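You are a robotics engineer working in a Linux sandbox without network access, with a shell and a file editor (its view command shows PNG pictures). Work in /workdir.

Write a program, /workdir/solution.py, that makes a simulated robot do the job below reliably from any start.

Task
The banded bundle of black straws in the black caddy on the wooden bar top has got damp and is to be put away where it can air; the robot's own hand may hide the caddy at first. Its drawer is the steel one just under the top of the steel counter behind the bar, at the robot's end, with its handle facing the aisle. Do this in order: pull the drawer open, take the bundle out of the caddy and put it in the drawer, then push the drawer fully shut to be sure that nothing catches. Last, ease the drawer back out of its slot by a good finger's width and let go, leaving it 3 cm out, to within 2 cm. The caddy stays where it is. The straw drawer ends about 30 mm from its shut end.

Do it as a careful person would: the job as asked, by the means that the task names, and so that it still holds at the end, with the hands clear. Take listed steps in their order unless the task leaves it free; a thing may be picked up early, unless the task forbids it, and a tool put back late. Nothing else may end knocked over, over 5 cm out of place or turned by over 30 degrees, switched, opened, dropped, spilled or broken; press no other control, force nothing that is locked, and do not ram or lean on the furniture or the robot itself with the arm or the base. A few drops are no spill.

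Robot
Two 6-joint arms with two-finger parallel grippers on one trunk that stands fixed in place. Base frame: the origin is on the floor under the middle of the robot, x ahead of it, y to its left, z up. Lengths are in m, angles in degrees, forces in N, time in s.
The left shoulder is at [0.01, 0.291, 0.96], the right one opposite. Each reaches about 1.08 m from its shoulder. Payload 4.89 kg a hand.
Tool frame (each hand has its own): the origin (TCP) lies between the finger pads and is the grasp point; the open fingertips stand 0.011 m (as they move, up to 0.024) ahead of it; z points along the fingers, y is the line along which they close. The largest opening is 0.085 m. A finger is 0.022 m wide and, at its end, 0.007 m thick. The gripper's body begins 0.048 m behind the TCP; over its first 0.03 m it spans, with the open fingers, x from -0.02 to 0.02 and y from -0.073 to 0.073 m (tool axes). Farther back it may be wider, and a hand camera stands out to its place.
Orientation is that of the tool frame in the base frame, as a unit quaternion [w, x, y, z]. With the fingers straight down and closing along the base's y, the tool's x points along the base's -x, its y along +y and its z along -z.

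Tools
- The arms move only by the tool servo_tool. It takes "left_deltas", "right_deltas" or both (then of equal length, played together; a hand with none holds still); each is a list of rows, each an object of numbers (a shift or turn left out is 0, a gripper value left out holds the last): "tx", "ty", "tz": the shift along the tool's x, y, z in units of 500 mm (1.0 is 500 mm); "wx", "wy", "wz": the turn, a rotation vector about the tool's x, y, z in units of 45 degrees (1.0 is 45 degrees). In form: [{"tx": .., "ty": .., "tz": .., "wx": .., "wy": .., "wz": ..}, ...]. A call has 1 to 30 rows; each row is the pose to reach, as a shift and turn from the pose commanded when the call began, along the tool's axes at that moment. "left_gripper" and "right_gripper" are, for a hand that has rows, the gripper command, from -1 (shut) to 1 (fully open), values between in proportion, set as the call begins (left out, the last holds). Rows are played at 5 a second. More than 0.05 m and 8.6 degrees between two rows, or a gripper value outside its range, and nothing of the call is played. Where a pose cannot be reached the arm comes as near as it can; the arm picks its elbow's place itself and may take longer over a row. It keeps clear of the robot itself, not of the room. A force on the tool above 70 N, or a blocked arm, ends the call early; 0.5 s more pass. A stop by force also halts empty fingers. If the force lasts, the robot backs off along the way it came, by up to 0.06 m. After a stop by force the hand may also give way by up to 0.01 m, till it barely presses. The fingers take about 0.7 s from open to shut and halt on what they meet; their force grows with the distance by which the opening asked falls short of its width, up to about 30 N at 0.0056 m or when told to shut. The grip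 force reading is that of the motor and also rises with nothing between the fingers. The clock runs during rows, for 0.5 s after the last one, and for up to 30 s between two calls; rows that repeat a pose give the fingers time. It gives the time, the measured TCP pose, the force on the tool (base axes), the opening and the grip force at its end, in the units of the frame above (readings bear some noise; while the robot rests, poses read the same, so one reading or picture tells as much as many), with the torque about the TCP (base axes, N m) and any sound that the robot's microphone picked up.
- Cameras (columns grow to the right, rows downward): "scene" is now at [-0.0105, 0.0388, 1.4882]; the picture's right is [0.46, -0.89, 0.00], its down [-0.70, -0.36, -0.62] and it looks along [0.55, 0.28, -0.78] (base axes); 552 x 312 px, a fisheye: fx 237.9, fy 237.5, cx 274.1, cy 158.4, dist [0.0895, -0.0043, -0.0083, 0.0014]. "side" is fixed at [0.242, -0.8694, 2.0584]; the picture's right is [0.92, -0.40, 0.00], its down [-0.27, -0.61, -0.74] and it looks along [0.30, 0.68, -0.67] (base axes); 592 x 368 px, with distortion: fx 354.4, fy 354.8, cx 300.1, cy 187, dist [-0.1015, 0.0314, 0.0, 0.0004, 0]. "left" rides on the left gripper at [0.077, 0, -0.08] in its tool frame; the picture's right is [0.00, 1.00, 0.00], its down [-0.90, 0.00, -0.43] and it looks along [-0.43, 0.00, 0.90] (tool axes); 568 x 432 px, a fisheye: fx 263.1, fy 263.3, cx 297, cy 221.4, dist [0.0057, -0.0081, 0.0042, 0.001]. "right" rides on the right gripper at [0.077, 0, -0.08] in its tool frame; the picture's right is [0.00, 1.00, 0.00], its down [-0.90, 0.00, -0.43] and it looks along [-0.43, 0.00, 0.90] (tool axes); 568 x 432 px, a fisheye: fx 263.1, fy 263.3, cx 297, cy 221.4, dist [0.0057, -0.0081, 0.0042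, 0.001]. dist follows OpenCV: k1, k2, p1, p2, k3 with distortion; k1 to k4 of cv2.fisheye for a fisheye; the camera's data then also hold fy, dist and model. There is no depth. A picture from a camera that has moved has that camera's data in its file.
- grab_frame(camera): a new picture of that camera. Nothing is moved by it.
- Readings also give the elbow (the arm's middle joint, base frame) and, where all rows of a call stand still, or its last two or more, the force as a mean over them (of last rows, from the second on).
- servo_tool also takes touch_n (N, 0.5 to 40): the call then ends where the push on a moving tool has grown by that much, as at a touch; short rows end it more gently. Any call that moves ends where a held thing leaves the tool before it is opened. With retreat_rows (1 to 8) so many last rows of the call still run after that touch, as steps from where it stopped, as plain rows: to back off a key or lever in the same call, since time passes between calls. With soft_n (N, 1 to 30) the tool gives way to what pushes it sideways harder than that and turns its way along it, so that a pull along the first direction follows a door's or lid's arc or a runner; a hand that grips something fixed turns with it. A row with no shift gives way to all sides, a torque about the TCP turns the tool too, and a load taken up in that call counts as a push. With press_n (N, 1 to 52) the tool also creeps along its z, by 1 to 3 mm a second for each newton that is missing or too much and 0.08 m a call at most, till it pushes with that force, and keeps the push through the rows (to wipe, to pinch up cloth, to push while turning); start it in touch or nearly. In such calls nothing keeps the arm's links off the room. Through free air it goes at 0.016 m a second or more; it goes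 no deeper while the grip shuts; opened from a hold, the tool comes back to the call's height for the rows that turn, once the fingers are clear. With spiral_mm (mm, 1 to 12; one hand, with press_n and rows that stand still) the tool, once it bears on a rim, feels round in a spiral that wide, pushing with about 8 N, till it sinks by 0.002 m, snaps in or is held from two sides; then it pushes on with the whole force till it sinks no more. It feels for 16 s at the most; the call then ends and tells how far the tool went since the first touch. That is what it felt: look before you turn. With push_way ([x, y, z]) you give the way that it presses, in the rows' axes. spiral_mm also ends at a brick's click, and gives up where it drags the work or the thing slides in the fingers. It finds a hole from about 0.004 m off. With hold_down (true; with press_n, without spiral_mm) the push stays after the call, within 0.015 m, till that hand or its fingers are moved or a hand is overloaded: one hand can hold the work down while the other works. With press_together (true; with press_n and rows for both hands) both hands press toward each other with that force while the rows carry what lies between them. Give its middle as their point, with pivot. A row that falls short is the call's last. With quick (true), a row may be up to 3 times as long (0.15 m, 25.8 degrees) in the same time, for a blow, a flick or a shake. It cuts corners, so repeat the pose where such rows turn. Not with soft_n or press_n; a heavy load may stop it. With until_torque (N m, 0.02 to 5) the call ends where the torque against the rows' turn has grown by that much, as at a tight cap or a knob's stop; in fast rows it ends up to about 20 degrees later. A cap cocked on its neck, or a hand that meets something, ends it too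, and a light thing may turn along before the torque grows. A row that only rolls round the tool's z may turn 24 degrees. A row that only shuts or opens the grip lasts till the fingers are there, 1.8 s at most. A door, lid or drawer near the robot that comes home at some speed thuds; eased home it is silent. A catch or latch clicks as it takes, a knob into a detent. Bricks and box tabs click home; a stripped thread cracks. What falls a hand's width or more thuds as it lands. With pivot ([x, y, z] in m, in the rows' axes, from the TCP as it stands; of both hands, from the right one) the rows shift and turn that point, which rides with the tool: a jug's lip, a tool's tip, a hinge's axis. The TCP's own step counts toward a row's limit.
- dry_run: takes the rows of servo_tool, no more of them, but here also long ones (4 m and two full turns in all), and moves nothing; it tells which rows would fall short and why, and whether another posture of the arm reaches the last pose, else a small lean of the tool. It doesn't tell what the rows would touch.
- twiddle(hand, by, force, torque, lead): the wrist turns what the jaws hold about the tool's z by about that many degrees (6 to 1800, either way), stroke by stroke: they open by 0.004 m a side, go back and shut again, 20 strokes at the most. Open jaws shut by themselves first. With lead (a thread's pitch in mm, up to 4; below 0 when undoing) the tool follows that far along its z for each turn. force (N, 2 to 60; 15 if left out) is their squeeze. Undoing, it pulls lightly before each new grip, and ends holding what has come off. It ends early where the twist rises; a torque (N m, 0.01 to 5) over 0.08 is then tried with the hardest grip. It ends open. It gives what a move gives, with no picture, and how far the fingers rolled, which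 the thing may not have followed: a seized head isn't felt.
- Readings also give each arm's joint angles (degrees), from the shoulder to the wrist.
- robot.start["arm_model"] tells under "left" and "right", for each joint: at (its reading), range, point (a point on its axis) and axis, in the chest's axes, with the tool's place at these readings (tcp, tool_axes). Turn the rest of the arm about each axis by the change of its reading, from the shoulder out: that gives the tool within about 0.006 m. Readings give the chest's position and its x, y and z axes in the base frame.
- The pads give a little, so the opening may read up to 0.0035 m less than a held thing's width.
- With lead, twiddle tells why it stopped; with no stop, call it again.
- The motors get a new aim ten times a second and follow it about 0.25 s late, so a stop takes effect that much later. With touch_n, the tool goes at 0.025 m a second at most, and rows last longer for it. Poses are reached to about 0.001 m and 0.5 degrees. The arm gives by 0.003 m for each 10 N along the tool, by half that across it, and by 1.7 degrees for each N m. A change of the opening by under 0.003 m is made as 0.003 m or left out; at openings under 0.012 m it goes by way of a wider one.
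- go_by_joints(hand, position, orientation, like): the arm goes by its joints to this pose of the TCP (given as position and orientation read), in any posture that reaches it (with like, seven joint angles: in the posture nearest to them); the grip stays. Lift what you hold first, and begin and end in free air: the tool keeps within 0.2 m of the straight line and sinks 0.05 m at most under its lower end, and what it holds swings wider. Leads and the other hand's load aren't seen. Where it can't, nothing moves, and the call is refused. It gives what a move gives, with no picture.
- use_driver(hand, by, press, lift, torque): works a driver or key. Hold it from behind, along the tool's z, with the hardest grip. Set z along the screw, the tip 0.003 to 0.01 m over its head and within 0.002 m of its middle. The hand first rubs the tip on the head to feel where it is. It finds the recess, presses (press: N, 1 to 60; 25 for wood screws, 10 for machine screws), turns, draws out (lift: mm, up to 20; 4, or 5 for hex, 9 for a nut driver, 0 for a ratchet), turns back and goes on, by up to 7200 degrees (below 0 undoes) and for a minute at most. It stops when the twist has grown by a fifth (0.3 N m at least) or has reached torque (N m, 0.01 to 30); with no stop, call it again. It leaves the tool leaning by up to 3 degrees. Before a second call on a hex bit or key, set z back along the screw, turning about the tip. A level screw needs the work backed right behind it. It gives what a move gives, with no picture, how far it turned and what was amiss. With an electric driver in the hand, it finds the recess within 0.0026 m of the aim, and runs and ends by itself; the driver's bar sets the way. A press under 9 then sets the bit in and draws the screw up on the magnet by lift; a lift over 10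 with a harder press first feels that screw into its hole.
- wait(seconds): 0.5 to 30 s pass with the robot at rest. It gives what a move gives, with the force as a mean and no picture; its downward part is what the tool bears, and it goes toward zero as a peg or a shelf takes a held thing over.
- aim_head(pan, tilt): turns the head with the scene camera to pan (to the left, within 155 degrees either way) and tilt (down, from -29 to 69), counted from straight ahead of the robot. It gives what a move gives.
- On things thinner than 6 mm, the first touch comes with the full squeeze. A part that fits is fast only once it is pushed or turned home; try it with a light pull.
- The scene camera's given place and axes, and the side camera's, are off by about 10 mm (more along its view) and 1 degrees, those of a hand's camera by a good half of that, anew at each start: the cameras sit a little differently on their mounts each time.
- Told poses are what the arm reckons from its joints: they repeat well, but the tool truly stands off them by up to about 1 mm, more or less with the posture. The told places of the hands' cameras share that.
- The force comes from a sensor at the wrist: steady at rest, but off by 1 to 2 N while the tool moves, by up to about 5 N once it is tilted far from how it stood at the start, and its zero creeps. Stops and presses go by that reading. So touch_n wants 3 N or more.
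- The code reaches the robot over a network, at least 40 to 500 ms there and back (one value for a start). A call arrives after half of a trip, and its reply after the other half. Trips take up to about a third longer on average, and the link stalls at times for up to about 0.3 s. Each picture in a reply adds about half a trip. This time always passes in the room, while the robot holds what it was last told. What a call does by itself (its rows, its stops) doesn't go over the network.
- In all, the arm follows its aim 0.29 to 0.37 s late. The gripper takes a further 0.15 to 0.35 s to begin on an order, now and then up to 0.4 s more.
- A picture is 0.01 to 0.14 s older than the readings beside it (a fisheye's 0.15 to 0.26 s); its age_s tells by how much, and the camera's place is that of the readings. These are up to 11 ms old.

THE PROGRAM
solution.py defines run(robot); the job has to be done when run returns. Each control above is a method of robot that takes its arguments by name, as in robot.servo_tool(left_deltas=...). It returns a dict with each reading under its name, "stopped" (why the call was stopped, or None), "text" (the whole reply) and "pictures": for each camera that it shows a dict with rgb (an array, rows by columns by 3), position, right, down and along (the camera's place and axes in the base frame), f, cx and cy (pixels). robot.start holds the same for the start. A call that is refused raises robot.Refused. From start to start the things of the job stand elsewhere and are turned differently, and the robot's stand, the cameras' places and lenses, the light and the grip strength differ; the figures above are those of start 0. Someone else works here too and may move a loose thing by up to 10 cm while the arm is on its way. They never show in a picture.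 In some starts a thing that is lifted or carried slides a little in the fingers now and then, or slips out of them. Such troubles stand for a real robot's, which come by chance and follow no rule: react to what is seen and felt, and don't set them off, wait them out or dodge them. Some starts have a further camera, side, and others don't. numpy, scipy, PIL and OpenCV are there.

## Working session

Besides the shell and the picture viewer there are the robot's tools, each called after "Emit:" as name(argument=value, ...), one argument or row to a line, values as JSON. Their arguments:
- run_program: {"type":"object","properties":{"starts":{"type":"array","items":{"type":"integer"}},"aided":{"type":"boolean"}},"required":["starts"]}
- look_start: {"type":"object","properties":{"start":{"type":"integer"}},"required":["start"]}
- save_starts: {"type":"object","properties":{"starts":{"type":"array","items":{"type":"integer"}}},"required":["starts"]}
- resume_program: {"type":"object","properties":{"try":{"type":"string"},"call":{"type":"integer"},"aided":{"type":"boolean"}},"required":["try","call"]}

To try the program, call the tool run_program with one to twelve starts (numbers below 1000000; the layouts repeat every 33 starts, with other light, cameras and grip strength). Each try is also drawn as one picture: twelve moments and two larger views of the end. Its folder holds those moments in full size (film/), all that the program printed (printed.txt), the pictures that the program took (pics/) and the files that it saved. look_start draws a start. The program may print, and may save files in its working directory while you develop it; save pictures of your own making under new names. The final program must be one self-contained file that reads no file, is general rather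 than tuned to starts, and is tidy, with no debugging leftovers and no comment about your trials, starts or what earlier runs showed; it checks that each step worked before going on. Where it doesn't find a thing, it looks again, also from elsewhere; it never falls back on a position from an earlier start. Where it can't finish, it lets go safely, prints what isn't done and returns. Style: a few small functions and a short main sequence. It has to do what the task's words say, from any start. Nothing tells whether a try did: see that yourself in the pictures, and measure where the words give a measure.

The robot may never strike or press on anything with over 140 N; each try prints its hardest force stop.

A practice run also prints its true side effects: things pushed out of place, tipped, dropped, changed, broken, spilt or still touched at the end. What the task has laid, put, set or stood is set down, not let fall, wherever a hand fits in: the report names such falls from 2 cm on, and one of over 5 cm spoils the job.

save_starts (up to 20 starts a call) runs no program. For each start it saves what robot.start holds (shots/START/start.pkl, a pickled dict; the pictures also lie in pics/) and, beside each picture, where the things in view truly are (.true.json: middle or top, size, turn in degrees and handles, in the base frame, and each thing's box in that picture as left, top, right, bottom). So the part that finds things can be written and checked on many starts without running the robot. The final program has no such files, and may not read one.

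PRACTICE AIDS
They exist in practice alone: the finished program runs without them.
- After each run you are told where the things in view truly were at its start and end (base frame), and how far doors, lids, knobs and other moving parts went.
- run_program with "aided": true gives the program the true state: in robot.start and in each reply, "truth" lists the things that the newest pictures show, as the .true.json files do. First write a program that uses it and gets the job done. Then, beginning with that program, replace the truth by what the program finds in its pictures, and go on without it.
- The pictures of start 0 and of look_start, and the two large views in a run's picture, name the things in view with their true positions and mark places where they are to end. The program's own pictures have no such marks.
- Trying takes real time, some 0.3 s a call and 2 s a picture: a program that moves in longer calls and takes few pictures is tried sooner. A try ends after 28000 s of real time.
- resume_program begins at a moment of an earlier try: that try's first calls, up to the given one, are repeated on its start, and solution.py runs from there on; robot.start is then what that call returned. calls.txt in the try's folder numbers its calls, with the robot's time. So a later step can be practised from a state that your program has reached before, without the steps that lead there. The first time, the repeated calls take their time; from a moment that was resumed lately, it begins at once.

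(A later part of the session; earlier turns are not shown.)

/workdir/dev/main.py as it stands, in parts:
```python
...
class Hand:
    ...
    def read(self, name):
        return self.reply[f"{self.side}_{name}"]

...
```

```bash
cd /workdir/dev && cat main.py && echo ------- && cat wrap.py
```

```text
"""Put the straw bundle away in the bar's drawer and leave the drawer 3 cm out."""
import cv2
import numpy as np
from scipy.ndimage import map_coordinates
from scipy.spatial.transform import Rotation

X, Y, Z = np.eye(3)
LEFT_BASE = np.array([0.06, 0.42, 0.96])

HANDLE_Z, DRAWER_Z, COUNTER_Z, BAR_Z = 0.776, 0.72, 0.88, 1.10
HANDLE_LENGTH, HANDLE_RADIUS = 0.137, 0.005
CADDY_SIZE = np.array([0.11, 0.10, 0.115])
BUNDLE_LENGTH, BUNDLE_RADIUS = 0.21, 0.019
WIDE_OPEN, AJAR = 0.352, 0.03


class Stuck(Exception):
    """A step of the job cannot be done."""


def unit(v):
    return v / np.linalg.norm(v, axis=-1, keepdims=True)


def level(yaw):
    a = np.radians(yaw)
    return np.stack([np.cos(a), np.sin(a), 0 * a], -1)


def bearing(v):
    return np.degrees(np.arctan2(v[1], v[0]))


def turn(axes, angles):
    return Rotation.from_euler(axes, angles, degrees=True).as_matrix()


def aim(yaw, tilt, roll=0):
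    return turn("ZYZ", [yaw, 180 - tilt, roll])


class Hand:
    def __init__(self, robot, side):
        self.robot, self.side, self.reply = robot, side, robot.start

    def read(self, name):
        return self.reply[f"{self.side}_{name}"]

    @property
    def place(self):
        return np.array(self.read("position"))

    @property
    def axes(self):
        return Rotation.from_quat(np.roll(self.read("orientation"), -1)).as_matrix()

    def play(self, poses, **options):
        for first in range(0, len(poses), 30):
            place, back = self.place, self.axes.T
            rows = [np.r_[back @ (p - place) / 0.5, Rotation.from_matrix(back @ r).as_rotvec(degrees=True) / 45]
                    for p, r in poses[first:first + 30]]
            rows = [dict(zip(("tx", "ty", "tz", "wx", "wy", "wz"), row.tolist())) for row in rows]
            self.reply = self.robot.servo_tool(**{f"{self.side}_deltas": rows}, **options)
            if self.reply["stopped"]:
                return False
        return True

    def move(self, *way, step=0.035, **options):
        poses = [(self.place, self.axes)]
        for place, axes in way:
            p, r = poses[-1]
            spin = Rotation.from_matrix(r.T @ axes).as_rotvec()
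            count = int(max(np.linalg.norm(place - p) / step, np.linalg.norm(spin) / 0.12)) + 1
            poses += [(p + s * (place - p), r @ Rotation.from_rotvec(s * spin).as_matrix())
                      for s in np.arange(1, count + 1) / count]
        return self.play(poses[1:], **options)

    def shift(self, by, **options):
        return self.move((self.place + by, self.axes), **options)

    def grip(self, opening, **options):
        options[f"{self.side}_gripper"] = float(np.clip(opening / 0.085 * 2 - 1, -1, 1))
        self.play([(self.place, self.axes)] * 5, **options)

    def look(self):
        return self.robot.grab_frame(camera=self.side)["pictures"][self.side]

    def look_at(self, target, distance, axes):
        self.move((target - distance * axes[:, 2], axes))
        return self.look()


def shaded(picture, colour, fill=1):
    image = cv2.GaussianBlur(np.log(picture["rgb"][..., colour].astype(np.float32) + 12), (0, 0), 0.7)
    return dict(picture, shade=cv2.morphologyEx(image, cv2.MORPH_OPEN, np.ones((fill, fill))))


def shade(view, points):
    x, y, z = ((points - view["position"]) @ view[axis] for axis in ("right", "down", "along"))
    r = np.hypot(x, y) + 1e-9
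    angle = np.arctan2(r, z)
    scale = angle * np.polyval([*view["dist"][::-1], 1], angle ** 2) / r
    pixels = [view["cy"] + view["fy"] * scale * y, view["cx"] + view["f"] * scale * x]
    values = map_coordinates(view["shade"], pixels, order=1, cval=np.nan)
    return np.where((angle < 1.05) & (scale * y < 0.15), values, np.nan)


def contrast(view, inner, outer):
    return np.tanh(np.nan_to_num(shade(view, outer) - shade(view, inner)) / 0.6)


def rod_score(view, middle, axis, length, radius, blur, sign=1):
    along = np.array([-1.35, -1.15, *np.linspace(-0.88, 0.88, 9), 1.15, 1.35])
    line = middle[:, None] + along[:, None] * length / 2 * axis[:, None]
    side = unit(np.cross(axis, middle - view["position"]))[:, None]
    a, b = (sign * contrast(view, line + s * (radius - blur), line + s * (radius + blur)) for s in (side, -side))
    both, within = np.minimum(a, b), np.abs(along) < 1
    return ((both + (a + b) / 2)[:, within].mean(1) - both[:, ~within].clip(0).mean(1)) / 2


def box_score(view, middle, yaw, size, blur):
    edges = np.array([np.roll([t, a, b], k) for t in (-0.7, -0.25, 0.25, 0.7)
                      for a in (-1, 1) for b in (-1, 1) for k in range(3)])
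    axes = np.stack([level(yaw), level(yaw + 90), np.broadcast_to(Z, middle.shape)], 1)
    inner, outer = (middle[:, None] + (edges * (size / 2 + m)) @ axes for m in (-blur, blur))
    return contrast(view, inner, outer).mean(1)


def fit(score, views, centre, span, step, rounds=3):
    centre, span, step = (np.array(v, float) for v in (centre, span, step))
    for _ in range(rounds):
        ticks = [c + s * np.arange(-n, n + 1) for c, s, n in zip(centre, step, np.round(span / step))]
        grid = np.stack(np.meshgrid(*ticks), -1).reshape(-1, len(ticks))
        parts = np.array_split(grid, len(grid) // 10000 + 1)
        scores = np.array([np.concatenate([score(view, part) for part in parts]) for view in views])
        best = scores.sum(0).argmax()
        centre, span, step = grid[best], np.minimum(span, step), step / 2
    return centre, scores[:, best]


def handle_axes(yaw, dip):
    return turn("ZXY", [yaw, 90 - dip, 180])


def handle_score(view, g):
    return rod_score(view, g[:, :3], level(g[:, 3]), HANDLE_LENGTH, HANDLE_RADIUS, 0.005, -1)


def find_handle(hand):
    views = []
    for place, dip in (([0.58, -0.42, 1.2], 50), ([0.68, -0.45, 0.98], 25), ([0.5, -0.35, 1.05], 35), ([0.8, -0.35, 1.1], 45)):
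        views.append(shaded(hand.look_at(np.array(place), 0, handle_axes(0, dip)), 2))
        if len(views) > 1:
            handle, scores = fit(handle_score, views[-2:], [0.65, 0, HANDLE_Z, 0], [0.3, 0.3, 0.02, 0], [0.015, 0.005, 0.005, 1])
            note("far", handle, scores)
            if scores.min() > 0.35:
                return handle
    raise Stuck("the drawer's handle was not found")


def measure_handle(hand, guess):
    beyond = guess[:3] + 0.035 * level(guess[3])
    views = [shaded(hand.look_at(beyond, distance, handle_axes(guess[3], dip)), 2) for distance, dip in ((0.15, 15), (0.1, 45))]
    handle, scores = fit(handle_score, views, guess, [0.025, 0.04, 0.015, 8], [0.005, 0.003, 0.003, 4])
    note("near", handle, scores)
    if scores.min() < 0.35:
        raise Stuck("the drawer's handle was not seen from close by")
    return handle


def holds_handle(hand):
    return 0.005 < hand.read("opening") < 0.016


def take_handle(hand, handle):
    axes = handle_axes(handle[3], 35)
    ahead = axes[:, 2]
    hand.grip(0.038)
    hand.move((handle[:3] - 0.08 * ahead, axes), (handle[:3] - 0.03 * ahead, axes))
    hand.shift(0.05 * ahead, touch_n=5)
    hand.shift(-0.004 * ahead)
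    hand.grip(0, soft_n=3)
    if not holds_handle(hand):
        raise Stuck("no grip on the handle")


class Counter:
    def __init__(self, shut, opened):
        self.inward = unit((shut - opened) * [1, 1, 0])
        self.shut, self.yaw = shut, bearing(self.inward) - 90
        self.out = (shut - opened) @ self.inward

    def at(self, along, inward, z):
        return self.shut * [1, 1, 0] + along * level(self.yaw) + inward * self.inward + z * Z


def open_drawer(hand, handle):
    take_handle(hand, handle)
    shut, outward = hand.place, level(handle[3] - 90)
    hand.shift(0.03 * outward, step=0.004)
    hand.shift((WIDE_OPEN - (hand.place - shut) @ outward) * outward, step=0.015, soft_n=6)
    counter = Counter(shut, hand.place)
    if not holds_handle(hand) or counter.out < WIDE_OPEN - 0.02:
        raise Stuck("the drawer did not open")
    return counter


def caddy_score(blur):
    return lambda view, g: box_score(view, g[:, :3], g[:, 3], CADDY_SIZE, blur)


def standing_score(blur):
    def score(view, g):
        axis = unit(np.c_[g[:, 3:], np.ones(len(g))])
        return rod_score(view, g[:, :3], axis, 0.08, BUNDLE_RADIUS, blur) - 0.4 * np.hypot(g[:, 3], g[:, 4])
    return score


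def find_caddy(hand, counter):
    view = shaded(hand.look_at(counter.at(-0.15, 0.64, 1.48), 0, aim(counter.yaw, 45)), 0)
    middle = counter.at(0.25, 0.66, BAR_Z + CADDY_SIZE[2] / 2)
    caddy, scores = fit(caddy_score(0.012), [view], [*middle, counter.yaw], [0.45, 0.22, 0, 30], [0.012, 0.012, 1, 30], 1)
    note("caddy0", caddy, scores)
    caddy, scores = fit(caddy_score(0.005), [view], caddy, [0.05, 0.03, 0, 45], [0.005, 0.005, 1, 15])
    note("caddy1", caddy, scores)
    return caddy


def find_standing(hand, caddy):
    above = np.r_[caddy[:2], 1.26]
    yaw = bearing(above - LEFT_BASE) - 5
    pictures = [hand.look_at(above, distance, aim(yaw + side, tilt)) for distance, side, tilt in ((0.19, -20, 55), (0.14, 35, 72), (0.13, 0, 75))]
    caddy, scores = fit(caddy_score(0.005), [shaded(p, 0) for p in pictures], caddy, [0.03, 0.03, 0, 30], [0.004, 0.004, 1, 10])
    note("caddy2", caddy, scores)
    views = [shaded(p, 0, 9) for p in pictures]
    rod, scores = fit(standing_score(0.008), views, [*caddy[:2], 1.257, 0, 0], [0.06, 0.06, 0, 0.4, 0.4], [0.006, 0.006, 1, 0.1, 0.1], 1)
    rod, scores = fit(standing_score(0.004), views, rod, [0.012, 0.012, 0, 0.1, 0.1], [0.002, 0.002, 1, 0.05, 0.05])
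    note("rod", rod, scores)
    return rod[:3], unit(np.r_[rod[3:], 1]), yaw


def grip_gently(hand):
    width = 2 * BUNDLE_RADIUS + 0.005
    while width > 0.026:
        asked = width - 0.0009
        hand.grip(asked + 0.005)
        hand.grip(asked)
        width = min(hand.read("opening"), width - 0.0003)
        if hand.read("gripper_force") > 0.6:
            width = hand.read("opening")
            hand.grip(width + 0.005)
            hand.grip(width - 0.0002)
            hand.grip(width - 0.0033)
            if hand.read("gripper_force") > 3:
                return True
            width = hand.read("opening")
    return False


def holds_bundle(hand):
    return hand.read("gripper_force") > 1.5


def carry(hand, *way, **options):
    hand.move(*way, **options)
    if not holds_bundle(hand):
        raise Stuck("lost")


def run(robot):
    left, right = Hand(robot, "left"), Hand(robot, "right")
    handle = measure_handle(right, find_handle(right))
    counter = open_drawer(right, handle)
    left.look_at(counter.at(-0.12, -0.03, 1.12), 0, aim(counter.yaw - 20, 0))
    left.move((counter.at(-0.17, 0.2, 1.35), aim(counter.yaw, 30)))
    point, axis, yaw = find_standing(left, find_caddy(left, counter))
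    axes = aim(yaw, 75)
    left.move((point - 0.08 * axes[:, 2], axes))
    left.move((point - 0.006 * axes[:, 2], axes), step=0.015)
    left.look()
    if not grip_gently(left):
        raise Stuck("no grip")
    try:
        carry(left, (left.place + 0.15 * Z, axes), step=0.015)
        left.look()
        carry(left, (counter.at(0, 0.33, 1.36), aim(counter.yaw - 10, 70)), step=0.03)
        carry(left, (counter.at(-0.05, 0.22, 1.06), aim(counter.yaw - 10, 20, 60)), step=0.03)
        axes = aim(counter.yaw, 15, 180)
        carry(left, (counter.at(-0.06, 0.15, 0.97), axes), (counter.at(-0.06, -0.045, 0.96), axes), step=0.03)
        left.look()
        carry(left, (counter.at(-0.06, -0.045, 0.78), axes), step=0.02)
    except Stuck:
        robot.wait(seconds=2)
        left.look()
        print("LOST")
        return
    left.shift(-0.05 * Z, touch_n=4)
    left.grip(0.056)
    left.shift(0.25 * Z)
    left.look()
    right.shift((counter.out - 0.02) * counter.inward, step=0.005, touch_n=15)
    right.shift(0.03 * counter.inward, step=0.001, touch_n=20)
    right.shift(-AJAR * counter.inward, step=0.003)
    right.grip(0.03)
    right.shift(-0.08 * right.axes[:, 2], step=0.02)
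    now = measure_handle(right, handle - np.r_[AJAR * counter.inward, 0])
    note("out", (handle - now)[:3] @ counter.inward)
-------


# ---- development wrapper
import pickle, traceback
_LOG = open("log.txt", "w")
np.set_printoptions(precision=4, suppress=True, linewidth=200)
def note(*a): print("#", *a, file=_LOG, flush=True)
class _Spy:
    def __init__(s, robot): s.r, s.start, s.Refused, s.n = robot, robot.start, robot.Refused, 0
    def __getattr__(s, name):
        def call(**kw):
            n = getattr(s.r, name)(**kw); s.n += 1
            T = {t["name"]: t for t in n.get("truth", []) if "centre" in t}
            b = T.get("banded straw bundle", {}); d = T.get("straw drawer", {})
            if name == "grab_frame":
                cam = kw["camera"]; pickle.dump(dict(pic=n["pictures"][cam], truth=n.get("truth")), open(f"v{s.n:03d}_{cam}.pkl", "wb"))
                print(s.n, "look", cam, file=_LOG)
            elif name == "dry_run":
                print(s.n, "dry", n["text"][:150].replace("\n", "|"), file=_LOG)
            else:
                h = "right" if "right_deltas" in kw else "left"
                o = {k: round((v + 1) / 2 * 0.085, 4) if "gripper" in k else v for k, v in kw.items() if "deltas" not in k}
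                print(s.n, h[0].upper(), f"t={n['clock']:.0f}", len(kw.get(h + "_deltas", [])), str(o).replace("'", "").replace(h + "_gripper", "g") if o else "", f"p={n[h+'_position']} op={n[h+'_opening']} gf={n[h+'_gripper_force']} F={n[h+'_force']} q={n[h+'_joint angles']} B={b.get('centre')} tilt={b.get('tilt')} yaw={b.get('yaw')} dr={d.get('now')}", ("STOP " + n["stopped"][8:90]) if n["stopped"] else "", ("HEARD " + str(n["heard"])) if "heard" in n else "", file=_LOG, flush=True)
            return n
        return call
_run = run
def run(robot):
    try: _run(_Spy(robot))
    except Exception:
        traceback.print_exc(file=_LOG); print(traceback.format_exc()[-300:])
```

```bash
cd /workdir && ls runs dev shots | head -150; cat dev/cam.py dev/mont.py
```

```text
dev:
cam.py
e1.py
e2.py
e3.py
e4.py
e5.py
e6.py
lib0.py
main.py
mont.py
t1.py
vis.py
wrap.py

runs:
002_start0
003_start0
004_start0
005_start0
006_start0
007_start1
007_start10
007_start2
007_start3
007_start4
007_start5
007_start6
007_start7
007_start8
007_start9
008_start9
009_start9

shots:
0
1
10
11
12
13
14
15
16
17
18
19
2
3
4
5
6
7
8
9
import numpy as np, cv2, pickle
def project(pic, P):
    d = np.asarray(P, float) - pic["position"]
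    x, y, z = d @ pic["right"], d @ pic["down"], d @ pic["along"]
    r = np.hypot(x, y) + 1e-9; th = np.arctan2(r, z); k = pic["dist"]; t2 = th * th
    s = th * (1 + t2 * (k[0] + t2 * (k[1] + t2 * (k[2] + t2 * k[3])))) / r
    return np.stack([pic["cx"] + pic["f"] * s * x, pic["cy"] + pic["fy"] * s * y], -1)
def ray(pic, uv):
    uv = np.asarray(uv, float)
    x, y = (uv[..., 0] - pic["cx"]) / pic["f"], (uv[..., 1] - pic["cy"]) / pic["fy"]
    rd = np.hypot(x, y) + 1e-9; th = rd.copy(); k = pic["dist"]
    for _ in range(10):
        t2 = th * th; th = rd / (1 + t2 * (k[0] + t2 * (k[1] + t2 * (k[2] + t2 * k[3]))))
    s = np.sin(th) / rd
    return (s * x)[..., None] * pic["right"] + (s * y)[..., None] * pic["down"] + np.cos(th)[..., None] * pic["along"]
def sample(pic, P, img=None):
    uv = project(pic, P).astype(np.float32)
    return cv2.remap(pic["rgb"] if img is None else img, uv[..., 0], uv[..., 1], cv2.INTER_LINEAR)
def plane(o, a, b, na, nb, res):
    i, j = np.meshgrid(np.arange(na), np.arange(nb))
    return np.asarray(o) + res * (i[..., None] * np.asarray(a) + j[..., None] * np.asarray(b))
def load(f): return pickle.load(open(f, "rb"))
def gam(im, g=0.55): return (255 * (im / 255.) ** g).astype(np.uint8)
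import sys
from PIL import Image, ImageDraw
def mont(files, out, cols=3, scale=1.0, labels=None):
    ims=[Image.open(f).convert('RGB') if isinstance(f,str) else Image.fromarray(f) for f in files]
    ims=[i.resize((int(i.width*scale),int(i.height*scale)),Image.LANCZOS) if scale!=1 else i for i in ims]
    w=max(i.width for i in ims);h=max(i.height for i in ims)
    M=Image.new('RGB',(w*cols,h*((len(ims)+cols-1)//cols)))
    for k,i in enumerate(ims):
        M.paste(i,(k%cols*w,k//cols*h))
        if labels: ImageDraw.Draw(M).text((k%cols*w+3,k//cols*h+3),str(labels[k]),fill=(255,255,0))
    M.save(out)
if __name__=='__main__':
    mont(sys.argv[4:],sys.argv[1],int(sys.argv[2]),float(sys.argv[3]))
```

```bash
cd /workdir/dev && cat main.py wrap.py > ../solution.py && python -c "import ast;ast.parse(open('../solution.py').read())"
```

```text
(no output)
```

Emit:
run_program(
  starts=[11,12,13,14],
  aided=true,
)

```text
start 11: the program ran to its end; ended at 141 s after 64 calls; force stops 0; side effects: none; picture: runs/010_start11/film.png
truly, at the start (base frame, m): straw drawer middle [0.62, 0.082, 0.755], slid to 0.0 (shut 0.0, open 0.36); banded straw bundle middle [0.889, 0.545, 1.209], turned -179.0 degrees
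truly, at the end (base frame, m): straw drawer middle [0.62, 0.054, 0.755], slid to 0.0279 (shut 0.0, open 0.36); banded straw bundle middle [0.617, 0.164, 0.738], turned -89.0 degrees; tea light middle [0.651, 0.002, 0.727], turned -178.0 degrees; tea light middle [0.71, 0.001, 0.727], turned -180.0 degrees; tea light middle [0.59, 0.001, 0.727], turned -176.0 degrees; tea light middle [0.77, 0.002, 0.727], turned -176.0 degrees; tea light middle [0.53, 0.002, 0.727], turned 172.0 degrees; bar towel middle [0.604, 0.12, 0.881], its own corners [[0.661, 0.221, 0.881], [0.658, 0.22, 0.883], [0.657, 0.021, 0.883], [0.659, 0.02, 0.881]], 55% lying open; tea light middle [0.471, 0.002, 0.727], turned 179.0 degrees; tea light middle [0.65, 0.091, 0.727], turned -178.0 degrees; tea light middle [0.71, 0.091, 0.727], turned -173.0 degrees; tea light middle [0.59, 0.091, 0.727], turned -177.0 degrees; tea light middle [0.77, 0.092, 0.727], turned 179.0 degrees; tea light middle [0.531, 0.092, 0.727], turned -177.0 degrees; tea light middle [0.47, 0.092, 0.727], turned -180.0 degrees; glasswasher program dial middle [1.0, -0.103, 0.647], turned to 0.0 degrees (shut 0.0, open 240.0)
truly, parts that move: straw drawer slides from 0 (shut) to 360 (open) mm: 0 at the start, 0 to 353.5 on the way, 27.9 at the end; glasswasher program dial turns from 0 (shut) to 240 (open) degrees: 0 at the start, 0 to 0 on the way, 0 at the end; glasswasher power button slides from 0 (shut) to 2 (open) mm: -0 at the start, -0 to -0 on the way, -0 at the end; cleaning cupboard door turns from 0 (shut) to 100 (open) degrees: 0 at the start, 0 to 0 on the way, 0 at the end

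start 12: the program ran to its end; ended at 132 s after 64 calls; force stops 0; side effects: none; picture: runs/010_start12/film.png
truly, at the start (base frame, m): straw drawer middle [0.62, 0.082, 0.755], slid to 0.0 (shut 0.0, open 0.36); banded straw bundle middle [0.921, 0.478, 1.209], turned -179.0 degrees
truly, at the end (base frame, m): straw drawer middle [0.62, 0.055, 0.755], slid to 0.0279 (shut 0.0, open 0.36); banded straw bundle middle [0.614, 0.17, 0.738], turned 88.0 degrees; tea light middle [0.651, 0.002, 0.727], turned -178.0 degrees; tea light middle [0.71, 0.001, 0.727], turned -180.0 degrees; tea light middle [0.59, 0.001, 0.727], turned -176.0 degrees; tea light middle [0.77, 0.002, 0.727], turned -176.0 degrees; tea light middle [0.53, 0.002, 0.727], turned 172.0 degrees; bar towel middle [0.604, 0.12, 0.881], its own corners [[0.661, 0.221, 0.881], [0.658, 0.22, 0.883], [0.657, 0.021, 0.883], [0.659, 0.02, 0.881]], 55% lying open; tea light middle [0.471, 0.002, 0.727], turned 179.0 degrees; tea light middle [0.65, 0.091, 0.727], turned -178.0 degrees; tea light middle [0.71, 0.091, 0.727], turned -173.0 degrees; glasswasher power button middle [0.9, -0.094, 0.641], slid to -0.0 (shut 0.0, open 0.002); tea light middle [0.59, 0.091, 0.727], turned -177.0 degrees; tea light middle [0.77, 0.092, 0.727], turned 179.0 degrees; tea light middle [0.531, 0.092, 0.727], turned -177.0 degrees; tea light middle [0.47, 0.092, 0.727], turned -180.0 degrees
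truly, parts that move: straw drawer slides from 0 (shut) to 360 (open) mm: 0 at the start, 0 to 353.9 on the way, 27.9 at the end; glasswasher program dial turns from 0 (shut) to 240 (open) degrees: 0 at the start, 0 to 0 on the way, 0 at the end; glasswasher power button slides from 0 (shut) to 2 (open) mm: -0 at the start, -0 to -0 on the way, -0 at the end; cleaning cupboard door turns from 0 (shut) to 100 (open) degrees: 0 at the start, 0 to 0 on the way, 0 at the end

start 13: the program ran to its end; ended at 147 s after 64 calls; force stops 0; side effects: none; picture: runs/010_start13/film.png
truly, at the start (base frame, m): straw drawer middle [0.67, 0.133, 0.755], slid to 0.0 (shut 0.0, open 0.36); banded straw bundle middle [0.938, 0.484, 1.209], turned -179.0 degrees
truly, at the end (base frame, m): straw drawer middle [0.67, 0.105, 0.755], slid to 0.0279 (shut 0.0, open 0.36); banded straw bundle middle [0.669, 0.219, 0.738], turned 89.0 degrees; tea light middle [0.701, 0.053, 0.727], turned -178.0 degrees; tea light middle [0.76, 0.051, 0.727], turned -180.0 degrees; tea light middle [0.64, 0.051, 0.727], turned -176.0 degrees; tea light middle [0.82, 0.053, 0.727], turned -176.0 degrees; tea light middle [0.58, 0.052, 0.727], turned 173.0 degrees; bar towel middle [0.654, 0.17, 0.881], its own corners [[0.711, 0.271, 0.881], [0.708, 0.271, 0.883], [0.707, 0.071, 0.883], [0.709, 0.071, 0.881]], 55% lying open; tea light middle [0.521, 0.052, 0.727], turned 179.0 degrees; tea light middle [0.7, 0.142, 0.727], turned -178.0 degrees; tea light middle [0.76, 0.141, 0.727], turned -173.0 degrees; tea light middle [0.64, 0.142, 0.727], turned -177.0 degrees; tea light middle [0.82, 0.142, 0.727], turned 179.0 degrees; tea light middle [0.58, 0.143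, 0.727], turned -177.0 degrees; tea light middle [0.52, 0.142, 0.727], turned -180.0 degrees; glasswasher program dial middle [1.05, -0.052, 0.647], turned to 0.0 degrees (shut 0.0, open 240.0)
truly, parts that move: straw drawer slides from 0 (shut) to 360 (open) mm: 0 at the start, 0 to 352.4 on the way, 27.9 at the end; glasswasher program dial turns from 0 (shut) to 240 (open) degrees: 0 at the start, 0 to 0 on the way, 0 at the end; glasswasher power button slides from 0 (shut) to 2 (open) mm: -0 at the start, -0 to -0 on the way, -0 at the end; cleaning cupboard door turns from 0 (shut) to 100 (open) degrees: 0 at the start, 0 to 0 on the way, 0 at the end

start 14: the program ran to its end; ended at 136 s after 64 calls; force stops 0; side effects: none; picture: runs/010_start14/film.png
truly, at the start (base frame, m): straw drawer middle [0.52, 0.182, 0.755], slid to 0.0 (shut 0.0, open 0.36); banded straw bundle middle [0.965, 0.578, 1.209], turned -179.0 degrees
truly, at the end (base frame, m): straw drawer middle [0.52, 0.155, 0.755], slid to 0.0278 (shut 0.0, open 0.36); banded straw bundle middle [0.512, 0.262, 0.738], turned -89.0 degrees; tea light middle [0.551, 0.102, 0.727], turned -178.0 degrees; tea light middle [0.61, 0.101, 0.727], turned -180.0 degrees; tea light middle [0.49, 0.101, 0.727], turned -176.0 degrees; tea light middle [0.67, 0.103, 0.727], turned -176.0 degrees; tea light middle [0.431, 0.102, 0.727], turned 172.0 degrees; bar towel middle [0.504, 0.22, 0.881], its own corners [[0.561, 0.321, 0.881], [0.558, 0.32, 0.883], [0.557, 0.121, 0.883], [0.559, 0.12, 0.881]], 55% lying open; tea light middle [0.371, 0.102, 0.727], turned 179.0 degrees; tea light middle [0.55, 0.191, 0.727], turned -178.0 degrees; tea light middle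 [0.61, 0.191, 0.727], turned -173.0 degrees; tea light middle [0.49, 0.192, 0.727], turned -177.0 degrees; tea light middle [0.67, 0.192, 0.727], turned 179.0 degrees; tea light middle [0.431, 0.193, 0.727], turned -177.0 degrees; tea light middle [0.37, 0.192, 0.727], turned -180.0 degrees; glasswasher program dial middle [0.9, -0.003, 0.647], turned to 0.0 degrees (shut 0.0, open 240.0)
truly, parts that move: straw drawer slides from 0 (shut) to 360 (open) mm: 0 at the start, 0 to 352.5 on the way, 27.8 at the end; glasswasher program dial turns from 0 (shut) to 240 (open) degrees: 0 at the start, 0 to 0 on the way, 0 at the end; glasswasher power button slides from 0 (shut) to 2 (open) mm: -0 at the start, -0 to -0 on the way, -0 at the end; cleaning cupboard door turns from 0 (shut) to 100 (open) degrees: 0 at the start, 0 to 0 on the way, 0 at the end
```

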